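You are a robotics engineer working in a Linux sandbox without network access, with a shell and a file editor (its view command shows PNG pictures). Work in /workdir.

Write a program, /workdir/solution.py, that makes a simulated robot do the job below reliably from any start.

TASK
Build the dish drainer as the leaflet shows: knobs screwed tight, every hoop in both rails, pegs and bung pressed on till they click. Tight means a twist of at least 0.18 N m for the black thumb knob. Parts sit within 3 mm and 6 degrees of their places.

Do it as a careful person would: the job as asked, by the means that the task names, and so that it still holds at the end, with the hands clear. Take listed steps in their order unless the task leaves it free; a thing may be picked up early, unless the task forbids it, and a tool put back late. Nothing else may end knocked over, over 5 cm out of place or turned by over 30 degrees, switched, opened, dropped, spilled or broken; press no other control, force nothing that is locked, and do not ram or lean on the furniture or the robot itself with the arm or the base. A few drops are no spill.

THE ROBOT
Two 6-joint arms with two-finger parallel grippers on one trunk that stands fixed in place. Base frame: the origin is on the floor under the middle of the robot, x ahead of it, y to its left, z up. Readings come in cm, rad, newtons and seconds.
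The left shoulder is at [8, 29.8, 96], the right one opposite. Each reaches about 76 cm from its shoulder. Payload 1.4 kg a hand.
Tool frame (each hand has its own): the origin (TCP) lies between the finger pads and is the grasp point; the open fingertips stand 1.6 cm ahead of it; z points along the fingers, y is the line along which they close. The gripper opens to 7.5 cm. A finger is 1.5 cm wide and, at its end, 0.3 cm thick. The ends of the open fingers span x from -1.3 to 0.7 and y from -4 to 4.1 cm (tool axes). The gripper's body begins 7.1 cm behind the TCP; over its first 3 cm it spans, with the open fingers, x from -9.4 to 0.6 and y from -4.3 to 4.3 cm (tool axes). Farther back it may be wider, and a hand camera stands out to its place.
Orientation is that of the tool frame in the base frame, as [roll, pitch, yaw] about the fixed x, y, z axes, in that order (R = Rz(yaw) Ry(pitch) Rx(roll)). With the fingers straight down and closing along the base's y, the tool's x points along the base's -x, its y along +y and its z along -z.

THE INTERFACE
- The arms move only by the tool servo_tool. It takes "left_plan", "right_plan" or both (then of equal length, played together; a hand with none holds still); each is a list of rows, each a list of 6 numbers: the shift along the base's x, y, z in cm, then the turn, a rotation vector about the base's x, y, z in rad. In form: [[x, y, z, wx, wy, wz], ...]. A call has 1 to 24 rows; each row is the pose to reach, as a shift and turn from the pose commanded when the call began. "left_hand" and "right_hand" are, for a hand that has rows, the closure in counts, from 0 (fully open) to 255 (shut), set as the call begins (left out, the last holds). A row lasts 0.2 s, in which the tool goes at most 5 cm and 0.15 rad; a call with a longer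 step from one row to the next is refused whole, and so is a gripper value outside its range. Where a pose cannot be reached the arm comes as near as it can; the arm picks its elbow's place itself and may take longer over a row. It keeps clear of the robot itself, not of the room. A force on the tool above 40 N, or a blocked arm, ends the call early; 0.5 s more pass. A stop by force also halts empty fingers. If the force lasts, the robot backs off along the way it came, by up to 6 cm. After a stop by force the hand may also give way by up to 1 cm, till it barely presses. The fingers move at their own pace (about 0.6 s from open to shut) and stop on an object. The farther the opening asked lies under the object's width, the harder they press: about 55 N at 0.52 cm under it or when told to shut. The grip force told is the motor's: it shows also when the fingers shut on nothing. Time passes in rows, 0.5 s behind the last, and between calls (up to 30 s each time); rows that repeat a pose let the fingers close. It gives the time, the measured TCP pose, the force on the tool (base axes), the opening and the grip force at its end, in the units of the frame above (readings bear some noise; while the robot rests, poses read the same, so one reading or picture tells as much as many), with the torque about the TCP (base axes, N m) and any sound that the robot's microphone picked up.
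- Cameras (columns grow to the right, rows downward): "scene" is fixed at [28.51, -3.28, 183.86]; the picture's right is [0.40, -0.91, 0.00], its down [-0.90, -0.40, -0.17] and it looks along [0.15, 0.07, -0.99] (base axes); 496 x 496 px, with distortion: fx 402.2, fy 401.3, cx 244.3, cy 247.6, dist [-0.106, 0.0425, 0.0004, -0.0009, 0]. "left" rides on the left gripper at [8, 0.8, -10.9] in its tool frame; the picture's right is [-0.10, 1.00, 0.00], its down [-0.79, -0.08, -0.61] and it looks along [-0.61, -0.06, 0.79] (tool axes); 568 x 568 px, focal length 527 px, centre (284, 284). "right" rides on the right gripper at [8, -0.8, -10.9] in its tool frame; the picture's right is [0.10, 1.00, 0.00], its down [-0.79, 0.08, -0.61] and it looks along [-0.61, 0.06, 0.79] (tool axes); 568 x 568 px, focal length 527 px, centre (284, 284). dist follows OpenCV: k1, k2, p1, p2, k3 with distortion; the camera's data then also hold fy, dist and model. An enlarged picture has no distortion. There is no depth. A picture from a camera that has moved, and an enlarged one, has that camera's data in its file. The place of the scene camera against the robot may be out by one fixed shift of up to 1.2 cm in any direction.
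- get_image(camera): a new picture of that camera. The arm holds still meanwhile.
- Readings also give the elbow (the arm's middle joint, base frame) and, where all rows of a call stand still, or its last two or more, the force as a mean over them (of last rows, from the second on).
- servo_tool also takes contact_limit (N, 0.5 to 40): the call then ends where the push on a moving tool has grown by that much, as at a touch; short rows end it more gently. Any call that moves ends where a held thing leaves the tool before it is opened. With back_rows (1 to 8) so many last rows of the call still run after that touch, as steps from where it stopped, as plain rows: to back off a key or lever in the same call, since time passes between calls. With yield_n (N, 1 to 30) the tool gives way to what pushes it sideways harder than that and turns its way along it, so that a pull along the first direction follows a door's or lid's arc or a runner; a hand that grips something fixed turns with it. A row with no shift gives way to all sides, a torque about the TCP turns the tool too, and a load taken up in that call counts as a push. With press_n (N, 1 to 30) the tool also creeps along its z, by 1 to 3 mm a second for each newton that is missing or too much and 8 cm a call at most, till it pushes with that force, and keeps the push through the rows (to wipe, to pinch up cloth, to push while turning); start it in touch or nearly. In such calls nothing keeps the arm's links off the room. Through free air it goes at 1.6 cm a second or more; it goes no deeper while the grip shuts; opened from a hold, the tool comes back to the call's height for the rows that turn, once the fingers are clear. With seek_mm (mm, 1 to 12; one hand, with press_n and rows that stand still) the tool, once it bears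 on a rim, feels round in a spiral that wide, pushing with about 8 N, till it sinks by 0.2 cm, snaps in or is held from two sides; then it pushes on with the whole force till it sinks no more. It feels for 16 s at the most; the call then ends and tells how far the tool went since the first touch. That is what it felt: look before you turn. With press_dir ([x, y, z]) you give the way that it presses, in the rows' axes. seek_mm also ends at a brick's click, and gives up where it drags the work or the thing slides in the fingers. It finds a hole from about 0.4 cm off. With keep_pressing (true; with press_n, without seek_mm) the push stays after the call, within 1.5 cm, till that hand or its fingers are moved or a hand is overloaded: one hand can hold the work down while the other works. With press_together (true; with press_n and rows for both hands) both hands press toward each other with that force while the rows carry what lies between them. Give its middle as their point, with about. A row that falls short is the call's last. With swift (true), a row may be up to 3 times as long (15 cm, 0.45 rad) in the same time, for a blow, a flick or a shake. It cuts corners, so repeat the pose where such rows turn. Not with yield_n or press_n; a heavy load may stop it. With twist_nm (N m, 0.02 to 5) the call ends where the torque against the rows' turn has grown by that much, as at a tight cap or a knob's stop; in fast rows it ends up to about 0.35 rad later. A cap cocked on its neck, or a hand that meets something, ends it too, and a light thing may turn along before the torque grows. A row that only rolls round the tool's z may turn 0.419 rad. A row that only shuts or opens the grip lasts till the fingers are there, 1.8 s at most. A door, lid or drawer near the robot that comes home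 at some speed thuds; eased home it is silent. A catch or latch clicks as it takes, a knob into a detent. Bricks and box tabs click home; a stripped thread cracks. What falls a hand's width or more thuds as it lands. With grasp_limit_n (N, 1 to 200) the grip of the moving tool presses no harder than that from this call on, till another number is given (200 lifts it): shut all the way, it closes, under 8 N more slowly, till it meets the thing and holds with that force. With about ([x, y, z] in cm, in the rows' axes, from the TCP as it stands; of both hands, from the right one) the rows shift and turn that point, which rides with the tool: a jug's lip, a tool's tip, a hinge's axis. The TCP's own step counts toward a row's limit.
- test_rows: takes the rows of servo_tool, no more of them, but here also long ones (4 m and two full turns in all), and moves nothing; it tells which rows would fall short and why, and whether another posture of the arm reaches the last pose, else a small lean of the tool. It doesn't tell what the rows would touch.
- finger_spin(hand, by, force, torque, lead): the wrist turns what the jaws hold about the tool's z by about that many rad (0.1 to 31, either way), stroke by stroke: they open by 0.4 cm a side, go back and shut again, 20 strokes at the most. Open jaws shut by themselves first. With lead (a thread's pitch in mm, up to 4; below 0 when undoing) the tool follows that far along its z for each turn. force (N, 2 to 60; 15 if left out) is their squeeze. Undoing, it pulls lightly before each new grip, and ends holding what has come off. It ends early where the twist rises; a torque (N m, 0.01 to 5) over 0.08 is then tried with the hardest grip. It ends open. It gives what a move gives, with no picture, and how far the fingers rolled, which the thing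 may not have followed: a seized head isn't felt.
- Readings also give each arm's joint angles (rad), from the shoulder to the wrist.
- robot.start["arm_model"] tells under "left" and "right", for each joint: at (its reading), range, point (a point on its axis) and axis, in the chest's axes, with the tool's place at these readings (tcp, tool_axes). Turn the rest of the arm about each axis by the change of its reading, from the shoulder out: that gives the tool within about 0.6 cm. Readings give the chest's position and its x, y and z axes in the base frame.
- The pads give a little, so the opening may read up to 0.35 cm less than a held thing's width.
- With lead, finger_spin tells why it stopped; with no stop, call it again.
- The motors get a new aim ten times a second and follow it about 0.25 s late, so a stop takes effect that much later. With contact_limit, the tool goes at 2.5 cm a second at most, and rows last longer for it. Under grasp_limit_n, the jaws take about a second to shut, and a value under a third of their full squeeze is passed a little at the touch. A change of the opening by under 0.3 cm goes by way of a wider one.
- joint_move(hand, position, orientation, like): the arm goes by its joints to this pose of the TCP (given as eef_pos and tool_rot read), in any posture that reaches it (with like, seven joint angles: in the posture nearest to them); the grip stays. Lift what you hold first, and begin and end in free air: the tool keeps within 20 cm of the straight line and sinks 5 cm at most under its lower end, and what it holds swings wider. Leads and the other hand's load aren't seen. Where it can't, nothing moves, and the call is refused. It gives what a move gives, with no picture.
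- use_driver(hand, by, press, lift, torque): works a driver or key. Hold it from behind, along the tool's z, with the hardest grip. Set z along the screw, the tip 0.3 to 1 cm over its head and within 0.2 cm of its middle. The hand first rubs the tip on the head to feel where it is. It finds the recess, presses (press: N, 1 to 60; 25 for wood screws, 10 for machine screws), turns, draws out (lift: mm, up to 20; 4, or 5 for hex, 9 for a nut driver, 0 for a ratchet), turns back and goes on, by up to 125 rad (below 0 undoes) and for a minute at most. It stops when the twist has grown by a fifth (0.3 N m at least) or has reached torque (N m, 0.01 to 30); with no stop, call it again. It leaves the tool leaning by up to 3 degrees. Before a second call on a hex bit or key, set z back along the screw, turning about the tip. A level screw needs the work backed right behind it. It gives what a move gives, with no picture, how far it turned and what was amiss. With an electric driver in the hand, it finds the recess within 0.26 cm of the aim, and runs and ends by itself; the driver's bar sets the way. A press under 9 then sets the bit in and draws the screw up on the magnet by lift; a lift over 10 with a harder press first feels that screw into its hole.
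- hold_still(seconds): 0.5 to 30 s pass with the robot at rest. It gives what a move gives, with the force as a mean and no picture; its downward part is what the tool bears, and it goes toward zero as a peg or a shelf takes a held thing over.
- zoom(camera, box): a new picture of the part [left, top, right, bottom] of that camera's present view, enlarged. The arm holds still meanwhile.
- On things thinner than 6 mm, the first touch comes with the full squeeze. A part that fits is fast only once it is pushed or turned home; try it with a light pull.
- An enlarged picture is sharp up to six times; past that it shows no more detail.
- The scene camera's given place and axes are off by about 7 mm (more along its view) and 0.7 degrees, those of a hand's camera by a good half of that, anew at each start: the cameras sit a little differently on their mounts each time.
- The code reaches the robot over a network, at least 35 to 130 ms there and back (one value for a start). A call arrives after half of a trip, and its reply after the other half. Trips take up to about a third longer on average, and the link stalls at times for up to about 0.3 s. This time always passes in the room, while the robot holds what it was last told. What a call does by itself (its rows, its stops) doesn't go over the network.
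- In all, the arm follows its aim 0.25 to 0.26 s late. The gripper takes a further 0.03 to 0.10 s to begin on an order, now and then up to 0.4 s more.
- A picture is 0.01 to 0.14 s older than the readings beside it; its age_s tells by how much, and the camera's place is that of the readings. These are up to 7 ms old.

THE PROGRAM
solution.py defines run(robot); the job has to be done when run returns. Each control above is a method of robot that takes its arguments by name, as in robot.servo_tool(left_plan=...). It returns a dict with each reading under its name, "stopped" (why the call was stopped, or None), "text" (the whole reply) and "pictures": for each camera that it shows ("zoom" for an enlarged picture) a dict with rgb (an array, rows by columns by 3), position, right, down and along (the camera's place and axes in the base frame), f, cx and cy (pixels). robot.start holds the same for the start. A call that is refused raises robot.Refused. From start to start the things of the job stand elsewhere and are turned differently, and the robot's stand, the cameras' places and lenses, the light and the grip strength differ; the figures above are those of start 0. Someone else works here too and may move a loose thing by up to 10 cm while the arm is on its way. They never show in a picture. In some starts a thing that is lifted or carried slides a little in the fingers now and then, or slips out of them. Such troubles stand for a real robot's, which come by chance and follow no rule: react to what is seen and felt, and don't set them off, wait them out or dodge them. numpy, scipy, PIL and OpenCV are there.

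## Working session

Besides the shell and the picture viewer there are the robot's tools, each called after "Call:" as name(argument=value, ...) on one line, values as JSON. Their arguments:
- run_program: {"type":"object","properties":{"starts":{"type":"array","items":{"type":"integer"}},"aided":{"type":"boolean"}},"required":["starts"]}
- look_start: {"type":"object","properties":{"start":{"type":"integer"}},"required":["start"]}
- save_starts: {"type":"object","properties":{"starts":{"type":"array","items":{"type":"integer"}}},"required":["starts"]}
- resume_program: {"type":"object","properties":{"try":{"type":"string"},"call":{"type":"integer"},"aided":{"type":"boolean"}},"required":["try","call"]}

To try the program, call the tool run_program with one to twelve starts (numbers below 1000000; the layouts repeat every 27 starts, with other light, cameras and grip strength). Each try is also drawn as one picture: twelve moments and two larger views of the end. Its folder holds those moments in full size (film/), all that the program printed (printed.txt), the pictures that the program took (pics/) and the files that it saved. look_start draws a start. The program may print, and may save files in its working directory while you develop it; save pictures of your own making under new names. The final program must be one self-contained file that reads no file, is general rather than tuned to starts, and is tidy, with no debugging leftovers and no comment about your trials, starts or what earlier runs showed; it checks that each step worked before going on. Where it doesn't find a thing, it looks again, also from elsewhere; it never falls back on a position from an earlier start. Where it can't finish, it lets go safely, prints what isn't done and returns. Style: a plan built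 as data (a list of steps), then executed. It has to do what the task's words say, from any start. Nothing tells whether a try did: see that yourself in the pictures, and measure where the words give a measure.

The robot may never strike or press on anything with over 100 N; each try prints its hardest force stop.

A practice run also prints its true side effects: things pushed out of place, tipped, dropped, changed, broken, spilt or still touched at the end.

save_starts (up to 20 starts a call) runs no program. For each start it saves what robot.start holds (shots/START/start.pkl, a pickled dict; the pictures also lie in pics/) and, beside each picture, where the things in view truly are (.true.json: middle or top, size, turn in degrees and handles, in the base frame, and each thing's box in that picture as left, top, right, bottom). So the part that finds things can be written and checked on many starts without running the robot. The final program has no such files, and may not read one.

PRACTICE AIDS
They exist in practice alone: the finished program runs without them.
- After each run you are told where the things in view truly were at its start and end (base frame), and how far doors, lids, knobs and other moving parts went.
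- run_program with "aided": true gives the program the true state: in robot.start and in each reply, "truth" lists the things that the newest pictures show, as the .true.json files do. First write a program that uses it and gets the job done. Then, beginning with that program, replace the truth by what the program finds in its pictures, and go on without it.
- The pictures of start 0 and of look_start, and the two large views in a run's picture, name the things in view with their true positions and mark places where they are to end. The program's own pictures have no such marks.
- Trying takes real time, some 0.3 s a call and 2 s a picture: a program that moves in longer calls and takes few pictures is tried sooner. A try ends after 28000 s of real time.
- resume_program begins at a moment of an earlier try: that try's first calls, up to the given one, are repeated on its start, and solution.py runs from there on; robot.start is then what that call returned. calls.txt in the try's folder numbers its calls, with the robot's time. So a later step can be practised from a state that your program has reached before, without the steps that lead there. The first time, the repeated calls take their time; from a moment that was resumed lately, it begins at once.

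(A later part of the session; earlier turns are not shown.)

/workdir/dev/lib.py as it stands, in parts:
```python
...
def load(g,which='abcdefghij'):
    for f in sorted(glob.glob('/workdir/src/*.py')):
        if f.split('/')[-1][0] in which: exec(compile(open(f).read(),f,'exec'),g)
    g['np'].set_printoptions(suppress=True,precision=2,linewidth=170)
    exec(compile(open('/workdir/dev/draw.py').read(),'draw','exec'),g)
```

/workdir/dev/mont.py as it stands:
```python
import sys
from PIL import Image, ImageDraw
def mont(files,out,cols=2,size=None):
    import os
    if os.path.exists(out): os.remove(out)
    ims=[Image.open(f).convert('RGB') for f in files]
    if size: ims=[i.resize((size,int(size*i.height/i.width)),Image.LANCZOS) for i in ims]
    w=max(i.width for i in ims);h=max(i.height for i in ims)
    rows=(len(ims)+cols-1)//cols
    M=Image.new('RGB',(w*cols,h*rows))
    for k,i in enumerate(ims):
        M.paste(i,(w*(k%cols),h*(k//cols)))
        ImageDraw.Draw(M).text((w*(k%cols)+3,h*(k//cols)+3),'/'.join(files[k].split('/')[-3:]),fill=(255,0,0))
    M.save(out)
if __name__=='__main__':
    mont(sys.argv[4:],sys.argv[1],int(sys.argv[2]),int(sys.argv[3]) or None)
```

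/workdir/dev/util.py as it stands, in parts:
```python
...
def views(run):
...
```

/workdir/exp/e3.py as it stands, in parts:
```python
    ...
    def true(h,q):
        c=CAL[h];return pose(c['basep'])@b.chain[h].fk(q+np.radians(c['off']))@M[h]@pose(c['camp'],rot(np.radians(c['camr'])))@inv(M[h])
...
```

```bash
cd /workdir && cat exp/core.py exp/e4.py dev/cal2.py dev/lib.py dev/draw.py dev/util.py dev/measure.py
```

```text
import numpy as np, pickle, time, cv2
from scipy.spatial.transform import Rotation as Ro
def rot(v): return cv2.Rodrigues(np.asarray(v,float))[0]
def rotvec(R): return Ro.from_matrix(R).as_rotvec()
def pose(p=(0,0,0),R=np.eye(3)):
    T=np.eye(4);T[:3,:3]=R;T[:3,3]=p;return T
inv=np.linalg.inv
def down(yaw=0,pitch=0,roll=0):
    y,p,r=np.radians([yaw,pitch,roll])
    return rot([0,0,y])@rot([r,0,0])@rot([0,np.pi-p,0])
class Chain:
    def __init__(s,m,chest):
        k=[0,1,3,4,5,6]
        s.at=np.array(m['at'])[k];s.range=np.array(m['range'])[k];s.pt=np.array(m['point'])[k]+chest;s.ax=np.array(m['axis'])[k]
        s.ax/=np.linalg.norm(s.ax,axis=1)[:,None]
        s.T0=pose(np.array(m['tcp'])+chest,Ro.from_matrix(np.array(m['tool_axes']).T).as_matrix())
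    def fk(s,q,jac=False):
        T=np.eye(4);A=[];P=[]
        for a,p,d in zip(s.ax,s.pt,q-s.at):
            A.append(T[:3,:3]@a);P.append(T[:3,:3]@p+T[:3,3])
            R=rot(a*d);T=T@pose(p-R@p,R)
        T=T@s.T0
        return (T,np.array(A),np.array(P)) if jac else T
    def ik(s,T,q=None):
        q=(s.at if q is None else q).copy()
        for i in range(60):
            F,A,P=s.fk(q,True)
            e=np.r_[T[:3,3]-F[:3,3],20*rotvec(T[:3,:3]@F[:3,:3].T)]
            if np.linalg.norm(e)<.01: return q
            J=np.r_[np.cross(A,F[:3,3]-P).T,20*A.T]
            d=np.linalg.solve(J.T@J+.5*np.eye(6),J.T@e);d*=min(1,.4/abs(d).max())
            lo=s.range[:,0]+.03;lo[2]=.45
            q=np.clip(q+d,lo,s.range[:,1]-.03)
class Bot:
    def __init__(s,robot):
        s.robot=robot;s.last=robot.start;s.log=[];s.rec('start',{},robot.start)
        s.chain={h:Chain(robot.start['arm_model'][h],np.array(robot.start['chest position'])) for h in('left','right')} if 'arm_model' in robot.start else None
        s.cmd={h:s.read(h) for h in('left','right')}
    def rec(s,n,k,r):
        d={a:b for a,b in r.items() if a!='pictures'}
        d['pictures']={c:{**{a:b for a,b in p.items() if a!='rgb'},'png':cv2.imencode('.png',p['rgb'])[1]} for c,p in r.get('pictures',{}).items()}
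        s.log.append((n,k,d))
    def call(s,n,**k):
        r=getattr(s.robot,n)(**k);s.rec(n,k,r)
        if 'left_eef_pos' in r: s.last=r
        return r
    def read(s,h): return pose(s.last[h+'_eef_pos'],Ro.from_euler('xyz',s.last[h+'_tool_rot']).as_matrix())
    def q(s,h): return np.array(s.last[h+'_joint angles'])[[0,1,3,4,5,6]]
    def go(s,h,T,v=4,hold=1,check=True,**k):
        T0=s.cmd[h];d=T[:3,3]-T0[:3,3];w=rotvec(T[:3,:3]@T0[:3,:3].T)
        n=int(max(np.linalg.norm(d)/v,np.linalg.norm(w)/.14))+1
        if n+hold>24:
            s.go(h,pose(T0[:3,3]+d/2,rot(w/2)@T0[:3,:3]),v,0,check,**k);return s.go(h,T,v,hold,check,**k)
        if check and s.chain:
            q=s.q(h)
            for i in range(1,n+1):
                q=s.chain[h].ik(pose(T0[:3,3]+d*i/n,rot(w*i/n)@T0[:3,:3]),q)
                if q is None: print('unreachable',h,T[:3,3]);return None
        rows=[list(d*i/n)+list(w*i/n) for i in range(1,n+1)];rows+=rows[-1:]*hold
        r=s.call('servo_tool',**{h+'_plan':rows},**k)
        s.cmd[h]=T.copy()
        extra={a:b for a,b in r.items() if a not in s.log[0][2] and a not in('truth',) and 'allow' not in a and 'mean' not in a}
        if r['stopped'] or extra or 'press_n' in k:
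            print('  note',r['stopped'],extra)
            if r['stopped'] or 'press_n' in k or np.linalg.norm(s.read(h)[:3,3]-T[:3,3])>1.2: s.cmd[h]=s.read(h)
        return r
    def grip(s,h,w,n=4,**k):
        return s.call('servo_tool',**{h+'_plan':[[0]*6]*n,h+'_hand':int(np.clip(255*(1-w/7.5),0,255))},**k)
    def save(s): pickle.dump(s.log,open('log.pkl','wb'))
def run(robot):
    b=Bot(robot);h='left';ch=b.chain[h];rng=np.random.default_rng(0);out=[]
    def note(tag):
        qc=ch.ik(b.cmd[h],b.q(h));out.append((tag,b.cmd[h].copy(),b.read(h),b.q(h),qc,b.last[h+'_contact_force']))
    def rows(Ts):
        T0=b.cmd[h];b.call('servo_tool',left_plan=[list(T[:3,3]-T0[:3,3])+list(rotvec(T[:3,:3]@T0[:3,:3].T)) for T in Ts]);b.cmd[h]=Ts[-1]
    T=pose([38,15,86],down());b.go(h,T);note('far')
    for i in range(3): b.go(h,T);note('stay')
    for i in range(40):
        b.go(h,pose(rng.normal(0,.12,3))@b.cmd[h],hold=0);note('small')
    for i in range(20):
        b.go(h,pose(rng.normal(0,1.2,3))@T,v=.5,hold=0);note('mid')
    for k in range(2):
        b.go(h,T)
        for i in range(10): b.go(h,pose([0,0,-.3])@b.cmd[h],hold=0);note('down')
    for per in(1,2):
      for i in range(12):
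        G=pose(rng.normal(0,.3,3))@T;q=ch.ik(G,b.q(h));F=ch.fk(q)
        rows([G@inv(F)@ch.fk(q+np.array([1,1,-1,1,1,1])*.016*a*(-1)**j) for j,a in enumerate(np.linspace(1,0,9)) for _ in range(per)]);note('dither%d'%per)
    pickle.dump(out,open('out.pkl','wb'))
from util import *
from cal1 import holes,H
def model(ch,v,x):
    q=v['qf'];T,A,P=ch.fk(q,True)
    com=(T@[-4,0,-12,1])[:3]
    tq=np.einsum('ij,ij->i',A,np.cross(com-P,[0,0,-1]))/30
    dq=x[:6]+x[6:12]*tq+x[24:30]*v['dir']+x[30:36]*(q-[.5,.4,1.5,1.1,1.57,0])
    Tt=pose(x[18:21]*20,rot(x[21:24]))@pose(-ch.pt[0])@ch.fk(q+dq)
    return pose(ch.pt[0])@Tt@inv(v['T'])@v['C']@pose(x[12:15]*20,rot(x[15:18]))
names='off sag camp camr basep baser play gain'.split();sl=[slice(0,6),slice(6,12),slice(12,15),slice(15,18),slice(18,21),slice(21,24),slice(24,30),slice(30,36)]
for run in('005_start9','005_start36'):
    log,VV=views(run)
    for h in('left','right'):
        ch=Chain(log[0][2]['arm_model'][h],np.array(log[0][2]['chest position']))
        V=[v for v in VV if v['h']==h];pq=None
        for v in V:
            v['d']=holes(v['rgb']);q=ch.ik(v['T'],v['q']);v['qf']=v['q'] if q is None else q
            v['dir']=np.zeros(6) if pq is None else np.clip((v['qf']-pq)/.01,-1,1);pq=v['qf']
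        print('fk vs read',np.max([abs(ch.fk(v['q'])-v['T'])[:3,3].max() for v in V]))
        V=[v for v in V if len(v['d'])>=3]
        x=np.zeros(36)
        if h=='right':
            tg={98:([.06,-1.7,-.6],[-2.5,3.3,1.8]),100:([-.2,-1.7,-1],[-4,3.2,1.6]),102:([.2,-2.3,-.5],[-5,2.5,2]),132:([.25,-2.1,-.45],[-5,2.5,1.9])}
            def f(y):
                o=[]
                for v in V:
                    if v['i'] in tg:
                        Tt=model(ch,v,np.r_[y,np.zeros(30)])@inv(v['C'])@v['T']
                        o+=list(Tt[:3,3]-v['T'][:3,3]-tg[v['i']][0])+list(.5*(np.degrees(rotvec(Tt[:3,:3]@v['T'][:3,:3].T))-tg[v['i']][1]))
                return o
            r=least_squares(f,np.zeros(6));x[:6]=r.x
        for use in(['off','camp','camr'],['off','camp','camr','basep'],['off','camp','camr','basep','sag'],['off','camp','camr','basep','sag','play'],['off','camp','camr','basep','sag','baser'],names):
            idx=np.concatenate([np.arange(36)[sl[names.index(n)]] for n in use]);x[np.setdiff1d(np.arange(36),idx)]=0
            for th in((25,15,8) if len(use)==3 else (8,)):
                M=[]
                for v in V:
                    D=np.linalg.norm(v['d'][:,None]-proj(v,H,model(ch,v,x))[None],axis=2);ok=D.min(1)<th
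                    if ok.sum(): M.append((v,H[D.argmin(1)[ok]],v['d'][ok]))
                def f(y):
                    z=x.copy();z[idx]=y
                    return np.concatenate([(proj(v,P,model(ch,v,z))-d).ravel() for v,P,d in M]+[y/np.where(idx<6,.05,.01)])
                r=least_squares(f,x[idx],loss='soft_l1');x[idx]=r.x
            print(run,h,len(M),'rms %.2f'%np.std(r.fun[:-len(idx)]),' '.join(f"{n} {(x[sl[names.index(n)]]*(20 if n[-1]=='p' else 57.3))}" for n in use))
import glob,pickle,sys,time
def load(g,which='abcdefghij'):
    for f in sorted(glob.glob('/workdir/src/*.py')):
        if f.split('/')[-1][0] in which: exec(compile(open(f).read(),f,'exec'),g)
    g['np'].set_printoptions(suppress=True,precision=2,linewidth=170)
    exec(compile(open('/workdir/dev/draw.py').read(),'draw','exec'),g)
def overlay(view,items,bodies=(),scale=1,crop=False,text=''):
    im=cv2.resize(np.clip(view.rgb,0,255).astype(np.uint8),None,fx=scale,fy=scale,interpolation=cv2.INTER_CUBIC);U=[]
    for shape,T,col in items:
        P,N,c=visible_edges(shape,T,view,bodies);u=(view.project(P)+.5)*scale-.5;U.append(u)
        for a in u: cv2.circle(im,tuple(int(round(x*16)) for x in a),12,col,-1,cv2.LINE_AA,4)
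    U=np.vstack(U) if U else []
    if crop and len(U):
        c=(U.min(0)+U.max(0))/2;r=int(min((U.max(0)-U.min(0)).max()*.6+12,im.shape[0]/2));c=np.clip(c,r,im.shape[0]-r).astype(int)
        im=im[c[1]-r:c[1]+r,c[0]-r:c[0]+r]
    if crop: im=cv2.resize(im,(crop,crop),interpolation=cv2.INTER_AREA)
    im=np.ascontiguousarray(im)
    if text: cv2.putText(im,text,(3,12),0,.42,(0,0,0),3);cv2.putText(im,text,(3,12),0,.42,(255,255,0),1)
    return im
def sheet(ims,cols,path='/workdir/tmp/a.png'):
    ims=list(ims)
    while len(ims)%cols: ims.append(ims[0]*0)
    cv2.imwrite(path,np.vstack([np.hstack(ims[i:i+cols]) for i in range(0,len(ims),cols)])[...,::-1])
import sys; sys.path.insert(0,'/workdir/exp')
from core import *
from scipy.optimize import least_squares
np.set_printoptions(suppress=True,precision=2,linewidth=170)
def views(run):
    log=pickle.load(open(f'/workdir/runs/{run}/log.pkl','rb'));out=[];last=log[0][2]
    for i,(n,k,r) in enumerate(log):
        if 'left_eef_pos' in r: last=r
        if n in('get_image','zoom'):
            p=list(r['pictures'].values())[0];h=k['camera']
            v=dict(i=i,h=h,rgb=cv2.imdecode(p['png'],1),f=p['f'],c=np.array([p['cx'],p['cy']]),C=pose(p['position'],Ro.from_matrix(np.array([p['right'],p['down'],p['along']]).T).as_matrix()),last=last,p=p,k=k)
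            if h!='scene':
                v['T']=pose(last[h+'_eef_pos'],Ro.from_euler('xyz',last[h+'_tool_rot']).as_matrix());v['q']=np.array(last[h+'_joint angles'])[[0,1,3,4,5,6]];v['w']=last[h+'_gripper_width']
            out.append(v)
    return log,out
def proj(v,P,C=None):
    C=v['C'] if C is None else C
    X=(np.asarray(P,float)-C[:3,3])@C[:3,:3]
    return X[...,:2]/X[...,2:]*v['f']+v['c']-.5
# fits shape parameters together with one pose per picture
from scipy.sparse import lil_matrix
def sdist(view,pts,u):
    pts=pts[view.depth(pts)>1.5];px=view.project(pts);h=px[cv2.convexHull(px.astype(np.float32),returnPoints=False).ravel()]
    n=unit((np.roll(h,-1,0)-h)[:,::-1]*[1,-1]);return (u@n.T-(h*n).sum(1)).max(1)
def measure(make,par,obs,spans=(8,5,3,3),fixed=(),ps=.3,psig=(.5,.5,.5,.02,.02,.02)):
    names=[k for k in par if k not in fixed];p0=np.array([par[k] for k in names],float);n=len(names);x=np.r_[p0,np.zeros(6*len(obs))];cache={}
    def shp(x):
        k=x[:n].tobytes()
        if k not in cache: cache[k]=make(**{**par,**dict(zip(names,x[:n]))})
        return cache[k]
    for span in spans:
        S=shp(x);E=[]
        for i,(view,T0) in enumerate(obs):
            T=changed(T0,x[n+6*i:n+6*i+6])
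            for j,e in enumerate(S.edges):
                P,N,c=visible_edges(namedtuple('S','edges solids')([e],S.solids),T,view,[])
                if len(P)<3: continue
                u=view.project(P);o,w=view.edges_near(e.cue,u,N,span,1);ok=w[:,0]>.35
                if ok.sum(): E.append((i,j,(u+N*o)[ok]))
        def f(x):
            S=shp(x);Ts=[changed(T,x[n+6*i:n+6*i+6]) for i,(v,T) in enumerate(obs)]
            return np.concatenate([sdist(obs[i][0],apply(Ts[i],S.edges[j].points),u) for i,j,u in E]+[(x[:n]-p0)/ps,x[n:]/np.tile(psig,len(obs))])
        m=sum(len(e[2]) for e in E);A=lil_matrix((m+len(x),len(x)));A[:m,:n]=1;k=0
        for i,j,u in E: A[k:k+len(u),n+6*i:n+6*i+6]=1;k+=len(u)
        for i in range(len(x)): A[m+i,i]=1
        from scipy.optimize._numdiff import approx_derivative
        for it in range(3):
            r=f(x);J=approx_derivative(f,x,method='2-point',abs_step=1e-4,f0=r,sparsity=A).toarray();w=1/(1+(r/(span/6))**2);w[m:]=1
            H=J.T@(J*w[:,None]);x=x-np.linalg.solve(H,J.T@(w*r))
        cache.clear()
    print('median',np.median(abs(r[:m])),m);sd=np.sqrt(np.diag(np.linalg.inv(H)))
    print(', '.join(f'{k}={v:.3f}'+('?' if s>.05 else '') for k,v,s in zip(names,x,sd)))
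    return shp(x),[changed(T,x[n+6*i:n+6*i+6]) for i,(v,T) in enumerate(obs)]
Edge=namedtuple('Edge','points cue facing merges lowest',defaults=(None,False,None))
Sh=namedtuple('Sh','solids edges')
def rough_fingers(T,w):
    return [(Solid([[x,s*(w/2+y),z] for x,y,z in[(.6,0,1.6),(-.5,0,1.6),(.6,.3,1.6),(-.5,.3,1.6),(.6,0,-7),(-9.3,0,-7),(.6,2.9,-5.3),(-9.3,2.9,-5.3),(-9.3,0,-5.3),(.6,2.9,-7)]]),T,.5) for s in(1,-1)]+[(block((-9,.7),(-7,7),(-12,-5.8)),T,.4)]
def mkview(v,C):
    return View(dict(v['p'],rgb=v['rgb']),C,rough_fingers(C@inv(v['C'])@v['T'],v['w']))
```

```bash
cd /workdir && cat dev/m_base.py dev/m_parts.py dev/m_fing.py; ls runs/006_start9 runs/006_start9/pics | head -120 | tr '\n' ' '; python -c "
import pickle
s=pickle.load(open('shots/0/start.pkl','rb'))
print(s.keys()); print(s['arm_model'])
"; cat shots/0/pics/*scene*.true.json | head -c 1500
```

```text
from lib import *
import util
load(globals(),'ac');exec(open('measure.py').read())
V=pickle.load(open('../tmp/pnp9.pkl','rb'))
def rr(a,b,r,z): return np.vstack([circle(r,z,sx*(a-r),sy*(b-r),32) for sx in(1,-1) for sy in np.linspace(-1,1,9)])
def make(a,b,r,zr,fl,sx,sy1,sy2,sr,st,p1x,p1y,p2x,p2y,p3x,p3y,pr,pt,pc,rx,ry,ro,ri,rt,dx,dy,do,di,dt,ox,oy,oa,rl,rw,hr,he,e1,zb,tb):
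    studs=[lathe([(sr,fl),(sr,st-.15),(sr-.12,st)],s*sx,y) for s in(1,-1) for y in(sy1,sy2)]
    pins=[lathe([(pr,fl),(pr,pt-pc),(pr-pc,pt)],x,y) for x,y in((p1x,p1y),(p2x,p2y),(p3x,p3y))]
    ring=lathe([(ro,fl),(ro,rt)],rx,ry);dr=lathe([(do,fl),(do,dt)],dx,dy)
    walls=[block((s*(a-.4),s*a),(-b+1,b-1),(0,zr)) for s in(1,-1)]+[block((-a+1,a-1),(s*(b-.4),s*b),(0,zr)) for s in(1,-1)]
    E=[Edge(rr(a,b,r,zr),'light')]+[Edge(s.points,'dark') for s in studs]+[Edge(s.points,'dark') for s in pins+[ring,dr]]+[Edge(circle(ri,rt,rx,ry),'any'),Edge(circle(di,dt,dx,dy),'dark')]
    E[0]=Edge(np.r_[rr(a,b,r,zr),rr(a-tb,b-tb,r,zb)],'light')
    for x in(-14.5,-20.5):
        T=pose([ox,oy,0],rot(Z*oa*.1))@pose([x,5,0])
        E+=[Edge(apply(T,circle(he if abs(y)>10 else hr,2,0,y)),'dark') for y in(-e1,-7.5,-4.5,-1.5,1.5,4.5,7.5,e1)]+[Edge(apply(T,block((-rw,rw),(-rl,rl),(0,2)).points),'wood')]
    return Sh(studs+pins+[ring,dr]+walls,E)
par=dict(a=9.8,b=19.8,r=2,zr=1.7,fl=.6,sx=5,sy1=17,sy2=-6,sr=.3,st=3.7,p1x=0,p1y=-11,p2x=-5.8,p2y=-10.8,p3x=-5.8,p3y=-16.6,pr=.5,pt=2,pc=.12,rx=5.4,ry=-14.8,ro=3.35,ri=3.05,rt=2,dx=-.5,dy=-16.8,do=1.4,di=.9,dt=1.5,ox=0,oy=0,oa=0,rl=12.8,rw=1.2,hr=.35,he=.35,e1=11.5)
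par.update(r=1.65,zr=1.5,p1y=-10.8,p3y=-16.5,rx=5.2,ry=-14.65,do=1.4,dt=1.4,hr=.32,he=.32,zb=0.3,tb=.1,ro=3.25,ri=3,rt=1.85,dx=-.6)
B=pose([51.9,4.3,74.7]);S=make(**par)
obs=[(mkview(v,v['Ct']),B) for v in V[:4]+V[8:]]
log,W=util.views('005_start9');log,W2=util.views('006_start9')
ch=util.Chain(log[0][2]['arm_model']['right'],np.array([0,0,96.]))
for v in [w for w in W if w['h']=='right'][5::2]+[w for w in W2 if w['h']=='right'][:1]:
    C=pose([1.97,-.47,-.51])@ch.fk(v['q']+np.radians([-0.11,2.3,-2.2,5.98,0.06,-1.61]))@inv(v['T'])@v['C']@pose([.17,-.07,-.94],rot(np.radians([0,.12,-.5])))
    view=mkview(v,C);t=time.time();F=fit(S,B,[view],[1,1,1,2,2,2]);print(round(F.support,2),end=' ')
    if F.support>.3: obs.append((view,F.pose))
cam6=obs[-1][0].camera
for k in(3,6):
    v=W2[k];view=mkview(v,v['C'] if k==3 else cam6);F=fit(S,B,[view],[1,1,1,2,2,2] if k==6 else [.5,.5,.3,.7,.7,.7]);print(F.support)
    for z in W2[k+1:k+3+(k==6)]:
        vz=mkview(z,view.camera);G=fit(S,F.pose,[vz],[.1,.1,.1,.1,.1,.1]);obs.append((vz,G.pose));print('z',G.support)
S,Ts=measure(make,par,obs,(8,5,3,3,3),fixed=('sr',))
sheet([overlay(obs[i][0],[(S,Ts[i],(255,0,0))]) for i in(-7,-2,-1)],3)
from lib import *
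import util
load(globals(),'ac');exec(open('measure.py').read())
log,W=util.views('006_start9');ch=util.Chain(log[0][2]['arm_model']['right'],np.array([0,0,96.]))
def vw(v):
    return mkview(v,pose([1.97,-.47,-.51])@ch.fk(v['q']+np.radians([-0.11,2.3,-2.2,5.98,0.06,-1.61]))@inv(v['T'])@v['C']@pose([.17,-.07,-.94],rot(np.radians([0,.12,-.5]))))
ims=[]
def do(make,par,ks,T,fixed,sp=[1,1,.5,2,2,4]):
    obs=[]
    for k in ks:
        v=vw(W[k]);T0=T
        for _ in range(2): F=fit(make(**par),T0,[v],sp);T0=F.pose
        print(k,round(F.support,2),F.pose[:3,3]);obs.append((v,F.pose));T=F.pose
    S,Ts=measure(make,par,obs,(20,14,10,6,4,3),fixed,psig=(1,1,1,.05,.05,.1));ims.append(overlay(obs[-1][0],[(S,Ts[-1],(255,255,0))],crop=426))
def sh(L,cue): return Sh(L,[Edge(s.points,cue,None,True) for s in L])
do(lambda r0,z0,r1,z1,z2,r2,h:sh([lathe([(r0,0),(r0,z0),(r1,z1)]),lathe([(r1,z1-.2),(r1,z2),(r2,h)])],'teal'),dict(r0=1.45,z0=.7,r1=.7,z1=2.2,z2=8.9,r2=.45,h=9.4),[16,17],pose([33.9,-11,74.7]),('h',))
do(lambda r0,z0,r1,z1,r2,h,c:sh([lathe([(r0-c,0),(r0,c),(r0,z0+.1)]),lathe([(r1,z0),(r1,z1),(r2,h)])],'red'),dict(r0=.9,z0=.7,r1=1.3,z1=1.8,r2=1.1,h=2,c=.1),[10,12],pose(vw(W[12]).at_height(np.array([210,280]),76)-[0,0,1.3]),('r1',))
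do(lambda a,t,z0,c,r1,z2,r2,h:sh([Solid([[x*k+y*(1-k),y*k+x*(1-k),z] for x0,z in((a-c,0),(a,c),(a,z0)) for x in(x0,-x0) for y in(t,-t)]) for k in(0,1)]+[lathe([(r1,z0-.2),(r1,z2),(r2,h)])],'teal'),dict(a=2.5,t=.12,z0=7.2,c=.4,r1=.75,z2=9.5,r2=.55,h=9.8),[13,15],pose([56.3,-33.9,74.7],rot(Z*-48*DEG)),('h',))
do(lambda r,ri,h:Sh([lathe([(r,0),(r,h)])],[Edge(lathe([(r,0),(r,h)]).points,'any'),Edge(circle(ri,h),'dark')]),dict(r=2.9,ri=2.7,h=8),[13,14],pose([42.2,-28.4,74.7]),('h',))
sheet(ims,4)
cv2.imwrite('../tmp/a.png',np.vstack([cv2.imread('../tmp/b.png'),cv2.imread('../tmp/a.png')]))
from lib import *
import util
load(globals(),'ac');exec(open('measure.py').read())
def make(w,xa,xb,yt,z1,x1,y1,i1,x2,y2,i2,z2,x3,y3,i3,xf):
    L=[]
    for s in(1,-1):
        secs=[(1.6,xa,xb,0,yt),(1.3,xf,xb-.25,0,yt+.08),(z1,xf,x1,i1,y1),(z2,xf,x2,i2,y2),(-5.5,xf,x3,i3,y3)]
        for part in(secs[:3],secs[2:]):
            L.append(Solid([[x,s*(w/2+y),z] for z,a,b,c,d in part for x in(a,b) for y in(c,d)]))
    return Sh(L+[block((-9,.7),(-7,7),(-12,-5.3))],[Edge(s.points,'dark',None,True) for s in L])
par=dict(xa=.45,xb=-.45,yt=.2,z1=-1,x1=-2.6,y1=.8,i1=.05,x2=-6.5,y2=2.4,i2=.1,z2=-4.3,x3=-9,y3=2.6,i3=.15,xf=.6)
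obs=[];Ts=[]
for run in('005_start9','005_start36'):
    log,W=util.views(run)
    for h,sg in(('left',1),('right',-1)):
        V=[v for v in W if v['h']==h];M=inv(V[0]['T'])@V[0]['C'];M[:3,3]=[8.02,.8*sg,-10.97]
        vs=[(View(dict(v['p'],rgb=v['rgb']),M),w) for v,w in zip(V[:8],[5,2.706,1.206,0,7.5,7.5,7.5,7.5])]
        F=fit(make(7.5,**par),np.eye(4),[v for v,w in vs[4:]],[.3,.3,.3,.3,.3,.3],frame=pose(M[:3,3]));print(F.support,change(np.eye(4),F.pose))
        obs+=[(v,w,len(Ts)) for v,w in vs];Ts.append(F.pose)
        A=np.vstack([np.c_[v['T'][:3,:3],np.eye(3)] for v in V]);b=np.concatenate([v['C'][:3,3]-v['T'][:3,3] for v in V]);s=np.linalg.lstsq(A,b)[0];print('  mount+d',s,np.std(A@s-b))
names=list(par);n=len(names);p0=np.array(list(par.values()));x=np.r_[p0,np.zeros(24)]
for span in(12,8,5,3,3):
    E=[]
    for v,w,g in obs:
        S=make(w,*x[:n]);T=changed(Ts[g],x[n+6*g:n+6*g+6])
        for j,e in enumerate(S.edges):
            P,N,c=visible_edges(Sh(S.solids,[e]),T,v,[])
            if len(P)<2: continue
            u=v.project(P);o,ww=v.edges_near(e.cue,u,N,span,1);E.append((v,w,g,j,(u+N*o)[ww[:,0]>.8]))
    def f(x):
        S={w:make(w,*x[:n]) for w in{o[1] for o in obs}}
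        return np.concatenate([sdist(v,apply(changed(Ts[g],x[n+6*g:n+6*g+6]),S[w].edges[j].points),u) for v,w,g,j,u in E if len(u)]+[(x[:n]-p0)/.2]+[change(np.eye(4),changed(Ts[g],x[n+6*g:n+6*g+6]))/[.15,.15,.15,.003,.003,.003] for g in range(4)])
    r=least_squares(f,x,loss='soft_l1',f_scale=.5,max_nfev=6);x=r.x
print(np.median(abs(r.fun)),dict(zip(names,x.round(3).tolist())))
for g in range(4): print(change(np.eye(4),changed(Ts[g],x[n+6*g:n+6*g+6]))*[1,1,1,57,57,57])
sheet([overlay(v,[(make(w,*x[:n]),changed(Ts[g],x[n+6*g:n+6*g+6]),(255,0,0))])[180:] for v,w,g in(obs[1],obs[13],obs[19])],3)
runs/006_start9: calls.txt film film.png log.pkl pics printed.txt solution.py  runs/006_start9/pics: 000_left.json 000_left.png 000_right.json 000_right.png 000_scene.json 000_scene.png 004_left.json 004_left.png 005_zoom.json 005_zoom.png 006_zoom.json 006_zoom.png 010_left.json 010_left.png 011_zoom.json 011_zoom.png 012_zoom.json 012_zoom.png 018_right.json 018_right.png 019_zoom.json 019_zoom.png 020_zoom.json 020_zoom.png 021_zoom.json 021_zoom.png 026_right.json 026_right.png 027_zoom.json 027_zoom.png 028_zoom.json 028_zoom.png 031_right.json 031_right.png 032_zoom.json 032_zoom.png 033_zoom.json 033_zoom.png 037_right.json 037_right.png 038_zoom.json 038_zoom.png 042_right.json 042_right.png 043_zoom.json 043_zoom.png 045_right.json 045_right.png 046_zoom.json 046_zoom.png 050_right.json 050_right.png 051_zoom.json 051_zoom.png 057_left.json 057_left.png 060_left.json 060_left.png 066_left.json 066_left.png dict_keys(['stopped', 'text', 'time_s', 'left_eef_pos', 'left_tool_rot', 'left_contact_force', 'left_torque', 'left_gripper_width', 'left_grasp_force', 'left_joint angles', 'left_elbow', 'right_eef_pos', 'right_tool_rot', 'right_contact_force', 'right_torque', 'right_gripper_width',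 'right_grasp_force', 'right_joint angles', 'right_elbow', 'chest position', 'chest axes', 'pictures', 'arm_model'])
{'left': {'at': [0.07959, -0.02339, 0.0, 1.70711, 1.45281, 1.57813, 0.07173], 'range': [[-2.58309, 3.01942], [-1.53589, 2.05949], [0.0, 0.0], [0.03491, 3.05433], [-1.53589, 1.53589], [0.03491, 3.10669], [-2.05949, 2.05949]], 'point': [[6.0, 30.0, -4.09], [7.99, 29.84, 0.0], [7.99, 29.84, 0.0], [7.38, 29.89, 26.39], [32.32, 27.9, 29.59], [36.29, 27.58, 22.21], [32.38, 27.92, 18.66]], 'axis': [[0.0, 0.0, -1.0], [0.0796, 0.9968, 0.0], [0.0, 0.0, 0.0], [0.0796, 0.9968, 0.0], [0.0796, 0.9968, 0.0], [0.9968, -0.0796, 0.0051], [-0.0056, -0.007, 1.0]], 'slides': [False, False, False, False, False, False, False], 'tcp': [28.05, 28.05, 5.54], 'tool_axes': [[-1.0, 0.0079, -0.0056], [0.0079, 0.9999, 0.007], [0.0056, 0.007, -1.0]]}, 'right': {'at': [-0.31259, 0.10699, 0.0, 1.79298, 1.24931, 1.57987, -0.30177], 'range': [[-2.58309, 3.01942], [-1.53589, 2.05949], [0.0, 0.0], [0.03491, 3.05433], [-1.53589, 1.53589], [0.03491, 3.10669], [-2.05949, 2.05949]], 'point': [[6.0, -30.0, -4.09], [7.9, -30.61, 0.0], [7.9, -30.61, 0.0], [10.59, -31.48, 26.25], [34.49, -39.2, 24.01], [38.2, -40.4, 16.58], [34.4, -39.21, 13.08]], 'axis': [[0.0, 0.0, 1.0], [0.3075, 0.9516, 0.0], [0.0, 0.0, 0.0], [0.3075, 0.9516, 0.0], [0.3075, 0.9516, 0.0], [-0.9515, 0.3075, 0.0076], [-0.01, -0.0062, -0.9999]], 'slides': [False, False, False, False, False, False, False], 'tcp': [29.87, -39.25, 0.02], 'tool_axes': [[-0.9999, 0.0108, 0.0099], [0.0107, 0.9999, -0.0063], [-0.01, -0.0062, -0.9999]]}}
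{"time_s": 0.0, "things": [{"name": "drainer base", "centre": [57.0, 11.0, 76.5], "size": [39.6, 19.6, 3.7], "yaw": -90.0, "tilt": 0, "foot_top_z": [74.7, 78.4], "box": [157, 150, 309, 262]}, {"name": "beech rail", "centre": [31.1, 25.7, 75.0], "size": [25.6, 2.4, 2.0], "yaw": 91.0, "tilt": 0, "foot_top_z": [74.0, 76.0], "box": [107, 248, 190, 289]}, {"name": "beech rail", "centre": [41.0, 13.6, 75.7], "size": [25.6, 2.4, 2.0], "yaw": 106.0, "tilt": 0, "foot_top_z": [74.7, 76.7], "box": [154, 241, 247, 263]}, {"name": "wire hoop", "centre": [39.8, 42.0, 80.2], "size": [10.6, 0.5, 10.3], "yaw": -90.0, "tilt": 2, "foot_top_z": [75.1, 85.4]}, {"name": "wire hoop", "centre": [44.4, 42.0, 80.2], "size": [10.6, 0.5, 10.3], "yaw": -90.0, "tilt": 2, "foot_top_z": [75.1, 85.4], "box": [115, 196, 131, 207]}, {"name": "wire hoop", "centre": [49.0, 42.0, 80.2], "size": [10.6, 0.5, 10.3], "yaw": -90.0, "tilt": 2, "foot_top_z": [75.1, 85.4], "box": [110, 175, 138, 194]}, {"name": "wire hoop", "centre": [53.6, 42.0, 80.2], "size": [10.6, 0.5, 10.3], "yaw": -90.0, "tilt": 2, "foot_top_z": [75.1, 85.4], "box": [105, 156, 146, 179]}, {"name": "wire hoop", "centre": [58.2, 42.0, 80.2], "size": [10.6, 0.5, 10.3], "yaw": -90.0, "tilt": 2, "foot_top_z": [75.1, 85.4], "box": [113, 140, 153, 165]}, {"name": "wire hoop", "centre": [62.8, 42.0, 80.2], "size": [10.6, 0.5, 10.3], "yaw": -90.0, "tilt": 2, "foot_top_z": [75.1, 85.4], "box": [121, 127, 160, 152]}, {"name": "cutlery cup", "centre": [60.5, -
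```

View /workdir/start0/pics/000_scene.png

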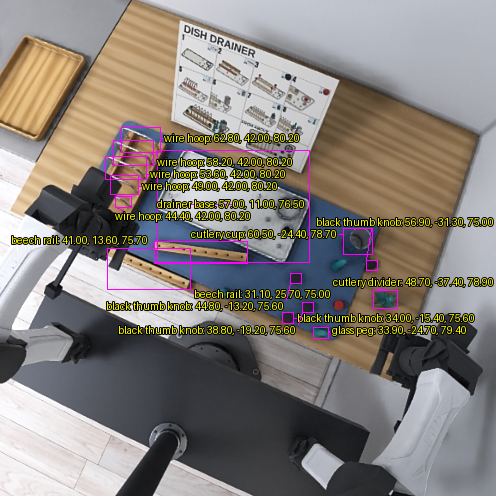

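```bash
cd /workdir && P=runs/006_start9/pics; python dev/mont.py tmp/a.png 4 380 $P/004_left.png $P/005_zoom.png $P/006_zoom.png $P/027_zoom.png $P/028_zoom.png $P/043_zoom.png $P/046_zoom.png $P/051_zoom.png; ls runs/001_start0/pics runs/004_start0/pics | tr '\n' ' '; ls tmp
```

```text
runs/001_start0/pics: 000_left.json 000_left.png 000_right.json 000_right.png 000_scene.json 000_scene.png 001_zoom.json 001_zoom.png 002_zoom.json 002_zoom.png 003_zoom.json 003_zoom.png 004_zoom.json 004_zoom.png 005_zoom.json 005_zoom.png 006_zoom.json 006_zoom.png 007_zoom.json 007_zoom.png 008_zoom.json 008_zoom.png  runs/004_start0/pics: 000_left.json 000_left.png 000_right.json 000_right.png 000_scene.json 000_scene.png 002_left.json 002_left.png 061_left.json 061_left.png 063_left.json 063_left.png 065_left.json 065_left.png 068_left.json 068_left.png 070_left.json 070_left.png 072_left.json 072_left.png 074_left.json 074_left.png 077_left.json 077_left.png 079_left.json 079_left.png 081_left.json 081_left.png 083_left.json 083_left.png 086_left.json 086_left.png 088_right.json 088_right.png 091_right.json 091_right.png 093_right.json 093_right.png 095_right.json 095_right.png 098_right.json 098_right.png 100_right.json 100_right.png 102_right.json 102_right.png 104_right.json 104_right.png 107_right.json 107_right.png 109_right.json 109_right.png 111_right.json 111_right.png 113_right.json 113_right.png a.png
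b.png
pnp9.pkl
```

View /workdir/tmp/a.png

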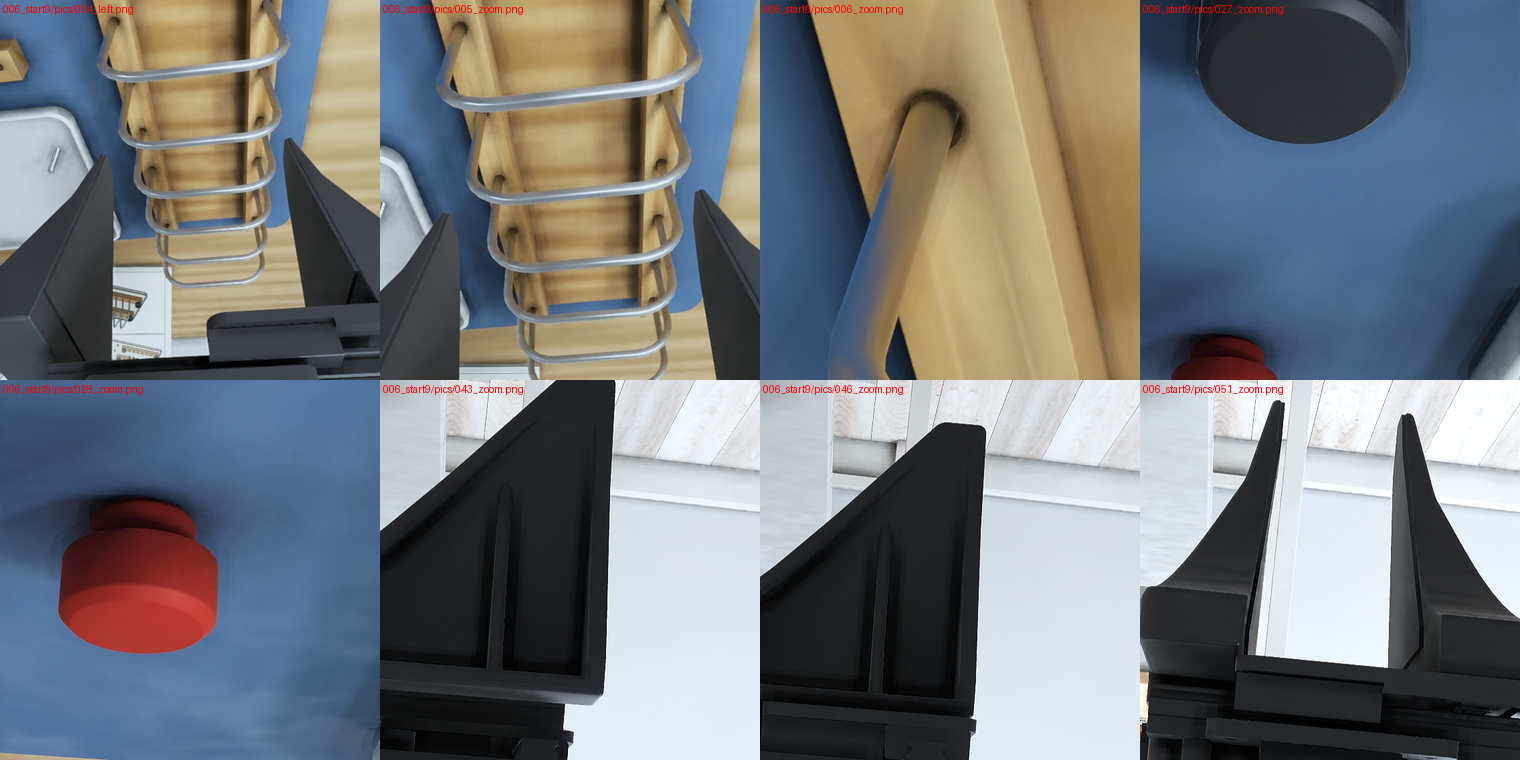

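```bash
cd /workdir && P=runs/001_start0/pics; python dev/mont.py tmp/a.png 3 480 $P/001_zoom.png $P/002_zoom.png $P/003_zoom.png $P/004_zoom.png $P/005_zoom.png $P/006_zoom.png
```

```text
(no output)
```

View /workdir/tmp/a.png

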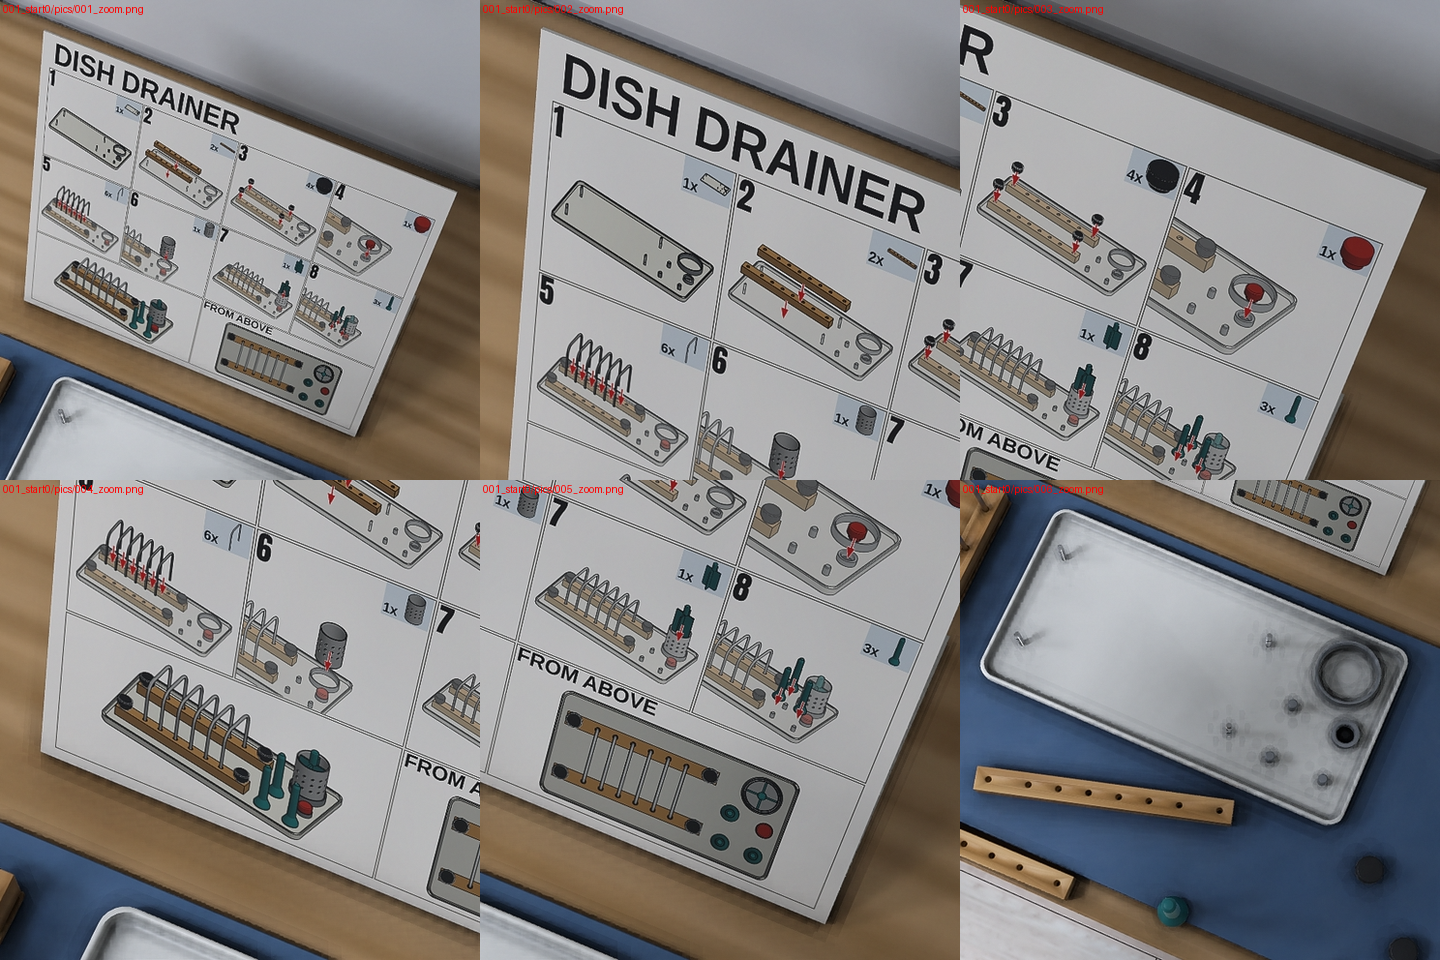

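```bash
cd /workdir && cat > dev/t.py <<'E'
import pickle,json,glob,numpy as np,cv2
ims=[]
for s in (0,1,2,3,5,6,7,8,10,11,13,16):
    st=pickle.load(open(f'shots/{s}/start.pkl','rb'));p=st['pictures']['scene']
    th=json.load(open(glob.glob(f'shots/{s}/pics/*scene*.true.json')[0]))['things']
    k=2.4
    y,x=np.meshgrid(80-np.arange(384)/k,100-np.arange(230)/k)
    P=np.stack([x,y,x*0+74.4],-1)-p['position'];L=P@np.array([p['right'],p['down'],p['along']]).T
    K=np.array([[p['f'],0,p['cx']],[0,p['fy'],p['cy']],[0,0,1]])
    u=cv2.projectPoints(L.reshape(-1,3),np.zeros(3),np.zeros(3),K,np.array(p['dist']))[0].reshape(*x.shape,2).astype(np.float32)
    im=cv2.remap(p['rgb'],u[...,0],u[...,1],1)
    for Y in range(-60,80,20): cv2.line(im,(int((80-Y)*k),0),(int((80-Y)*k),6 if Y else 14),(255,0,0))
    for X in range(20,100,20): cv2.line(im,(0,int((100-X)*k)),(6,int((100-X)*k)),(255,0,0))
    cv2.putText(im,f"{s} R{st['right_eef_pos'][1]:.0f} cam{np.round(p['position'])}",(3,225),0,.45,(255,255,0));ims.append(im)
cv2.imwrite('tmp/a.png',np.vstack([np.hstack(ims[i:i+4]) for i in range(0,12,4)])[...,::-1])
E
python dev/t.py
```

```text
(no output)
```

View /workdir/tmp/a.png

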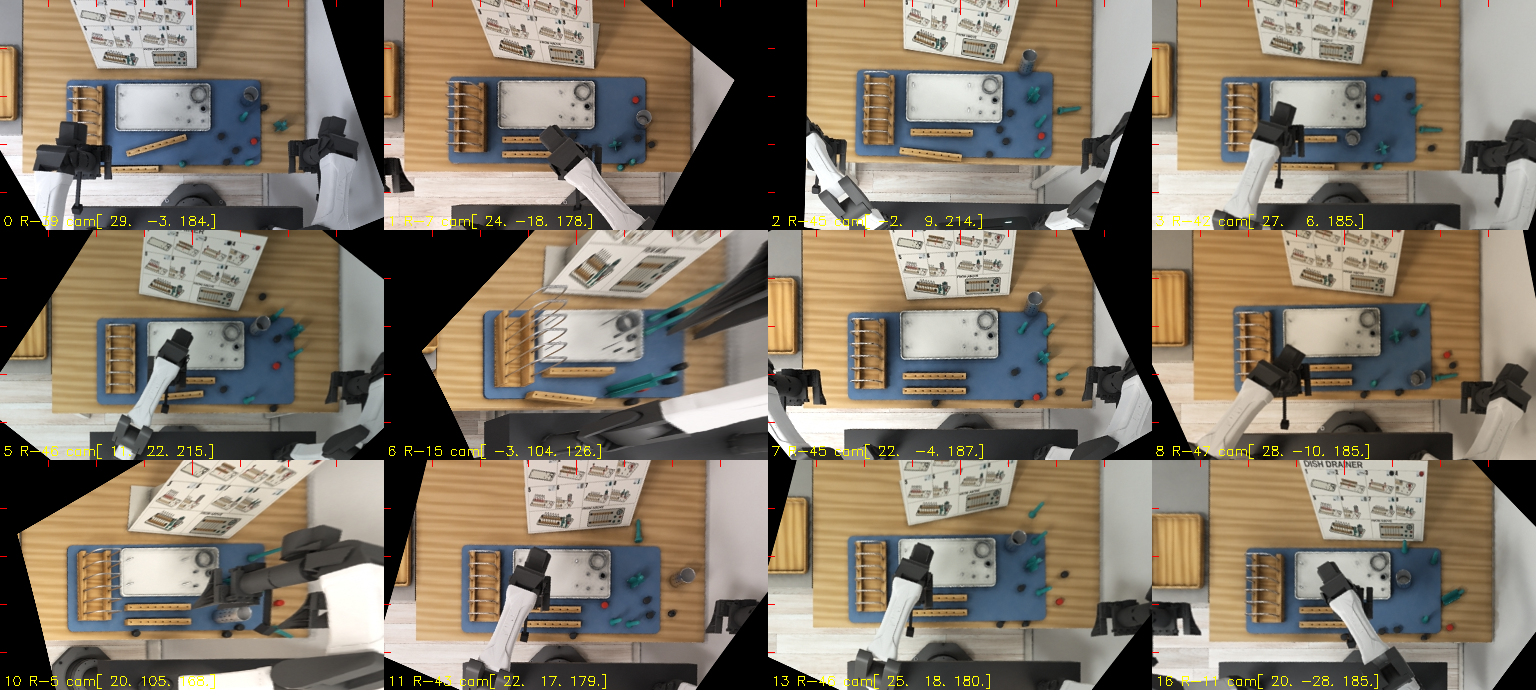

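```bash
cd /workdir && grep -h -i -m3 -E "short|note" runs/00[4-7]*/printed.txt | cut -c1-400 | head; cd dev; python -c "
from util import *
log,W=views('006_start9')
for n,k,r in log[1:8]:
    print(n,{a:b for a,b in k.items() if 'plan' not in a},[a for a in r if a not in log[0][2]])
print(log[1][2]['text'][:1500]); print(log[1][2]['left_eef_pos'],log[1][2]['left_tool_rot'])
print({a:b for a,b in W[0]['p'].items() if a!='png'});print({a:b for a,b in W[1]['p'].items() if a!='png'},W[1]['rgb'].shape)
"; cat ../runs/001_start0/pics/006_zoom.json; grep -i -m3 short ../runs/00[4-7]*/calls.txt | cut -c1-300
```

```text
{'stopped': None, 'text': 'left hand would fall short: row 1 (row 1: the arm is stretched; short by 10.7 cm and 0.0 rad; no clear posture reaches the last pose from here)', 'left hand would fall short': 'row 1 (row 1: the arm is stretched; short by 10.7 cm and 0.0 rad; no clear posture reaches the last pose from here)', 'truth': [{'name': 'drainer base', 'centre': [57.0, 11.0, 76.5], 'size': [39.6
servo_tool {} ["left joints allow a turn about the tool's z of"]
servo_tool {} ["right joints allow a turn about the tool's z of"]
servo_tool {} ["left joints allow a turn about the tool's z of"]
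get_image {'camera': 'left'} ['taken']
zoom {'camera': 'left', 'box': [83, 0, 496, 413]} ['1.38 times; it has an f, cx and cy of its own']
zoom {'camera': 'left', 'box': [127, 0, 223, 96]} ['5.92 times; it has an f, cx and cy of its own']
servo_tool {} ["left joints allow a turn about the tool's z of"]
time_s: 1.4
left_eef_pos: [29.59, 35.04, 94.53]
left_tool_rot: [3.13, 0.014, 3.131]
left_contact_force: [4.6, 1.2, 1.2]
left_torque: [-0.07, 0.07, -0.06]
left_gripper_width: 7.48
left_grasp_force: 0.0
left_joint angles: [-0.173, 0.042, 0.0, 1.918, 1.164, 1.58, -0.182]
left_elbow: [9.05, 30.61, 122.43]
right_eef_pos: [26.03, -45.82, 101.78]
right_tool_rot: [-3.135, -0.004, 3.133]
right_contact_force: [-0.1, 0.4, 1.0]
right_torque: [0.0, 0.01, 0.01]
right_gripper_width: 7.52
right_grasp_force: 0.1
right_joint angles: [-0.572, 0.08, 0.0, 1.592, 1.468, 1.578, -0.564]
right_elbow: [9.51, -32.11, 122.28]
left joints allow a turn about the tool's z of: [1.92, -2.269]
chest position: [-0.0, -0.0, 96.0]
chest axes: [[1.0, 0.0, 0.0], [0.0, 1.0, 0.0], [0.0, 0.0, 1.0]]
[29.59, 35.04, 94.53] [3.13, 0.014, 3.131]
{'position': array([ 25.64,  35.6 , 100.94]), 'right': array([0.09, 0.99, 0.04]), 'down': array([ 0.66, -0.1 ,  0.75]), 'along': array([ 0.75, -0.04, -0.66]), 'f': 526.6, 'cx': 284.0, 'cy': 284.0, 'age_s': 0.045}
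{'position': array([ 25.65,  35.6 , 100.93]), 'right': array([0.09, 0.99, 0.04]), 'down': array([ 0.66, -0.1 ,  0.75]), 'along': array([ 0.75, -0.04, -0.66]), 'f': 724.3, 'cx': 276.4, 'cy': 390.6, 'age_s': 0.021} (568, 568, 3)
{"position": [28.51, -3.28, 183.86], "right": [0.4038, -0.9149, 0.0], "down": [-0.9021, -0.3982, -0.1664], "along": [0.1522, 0.0672, -0.9861], "f": 1157.7, "cx": 275.1, "cy": 314.4, "age_s": 0.104}
```

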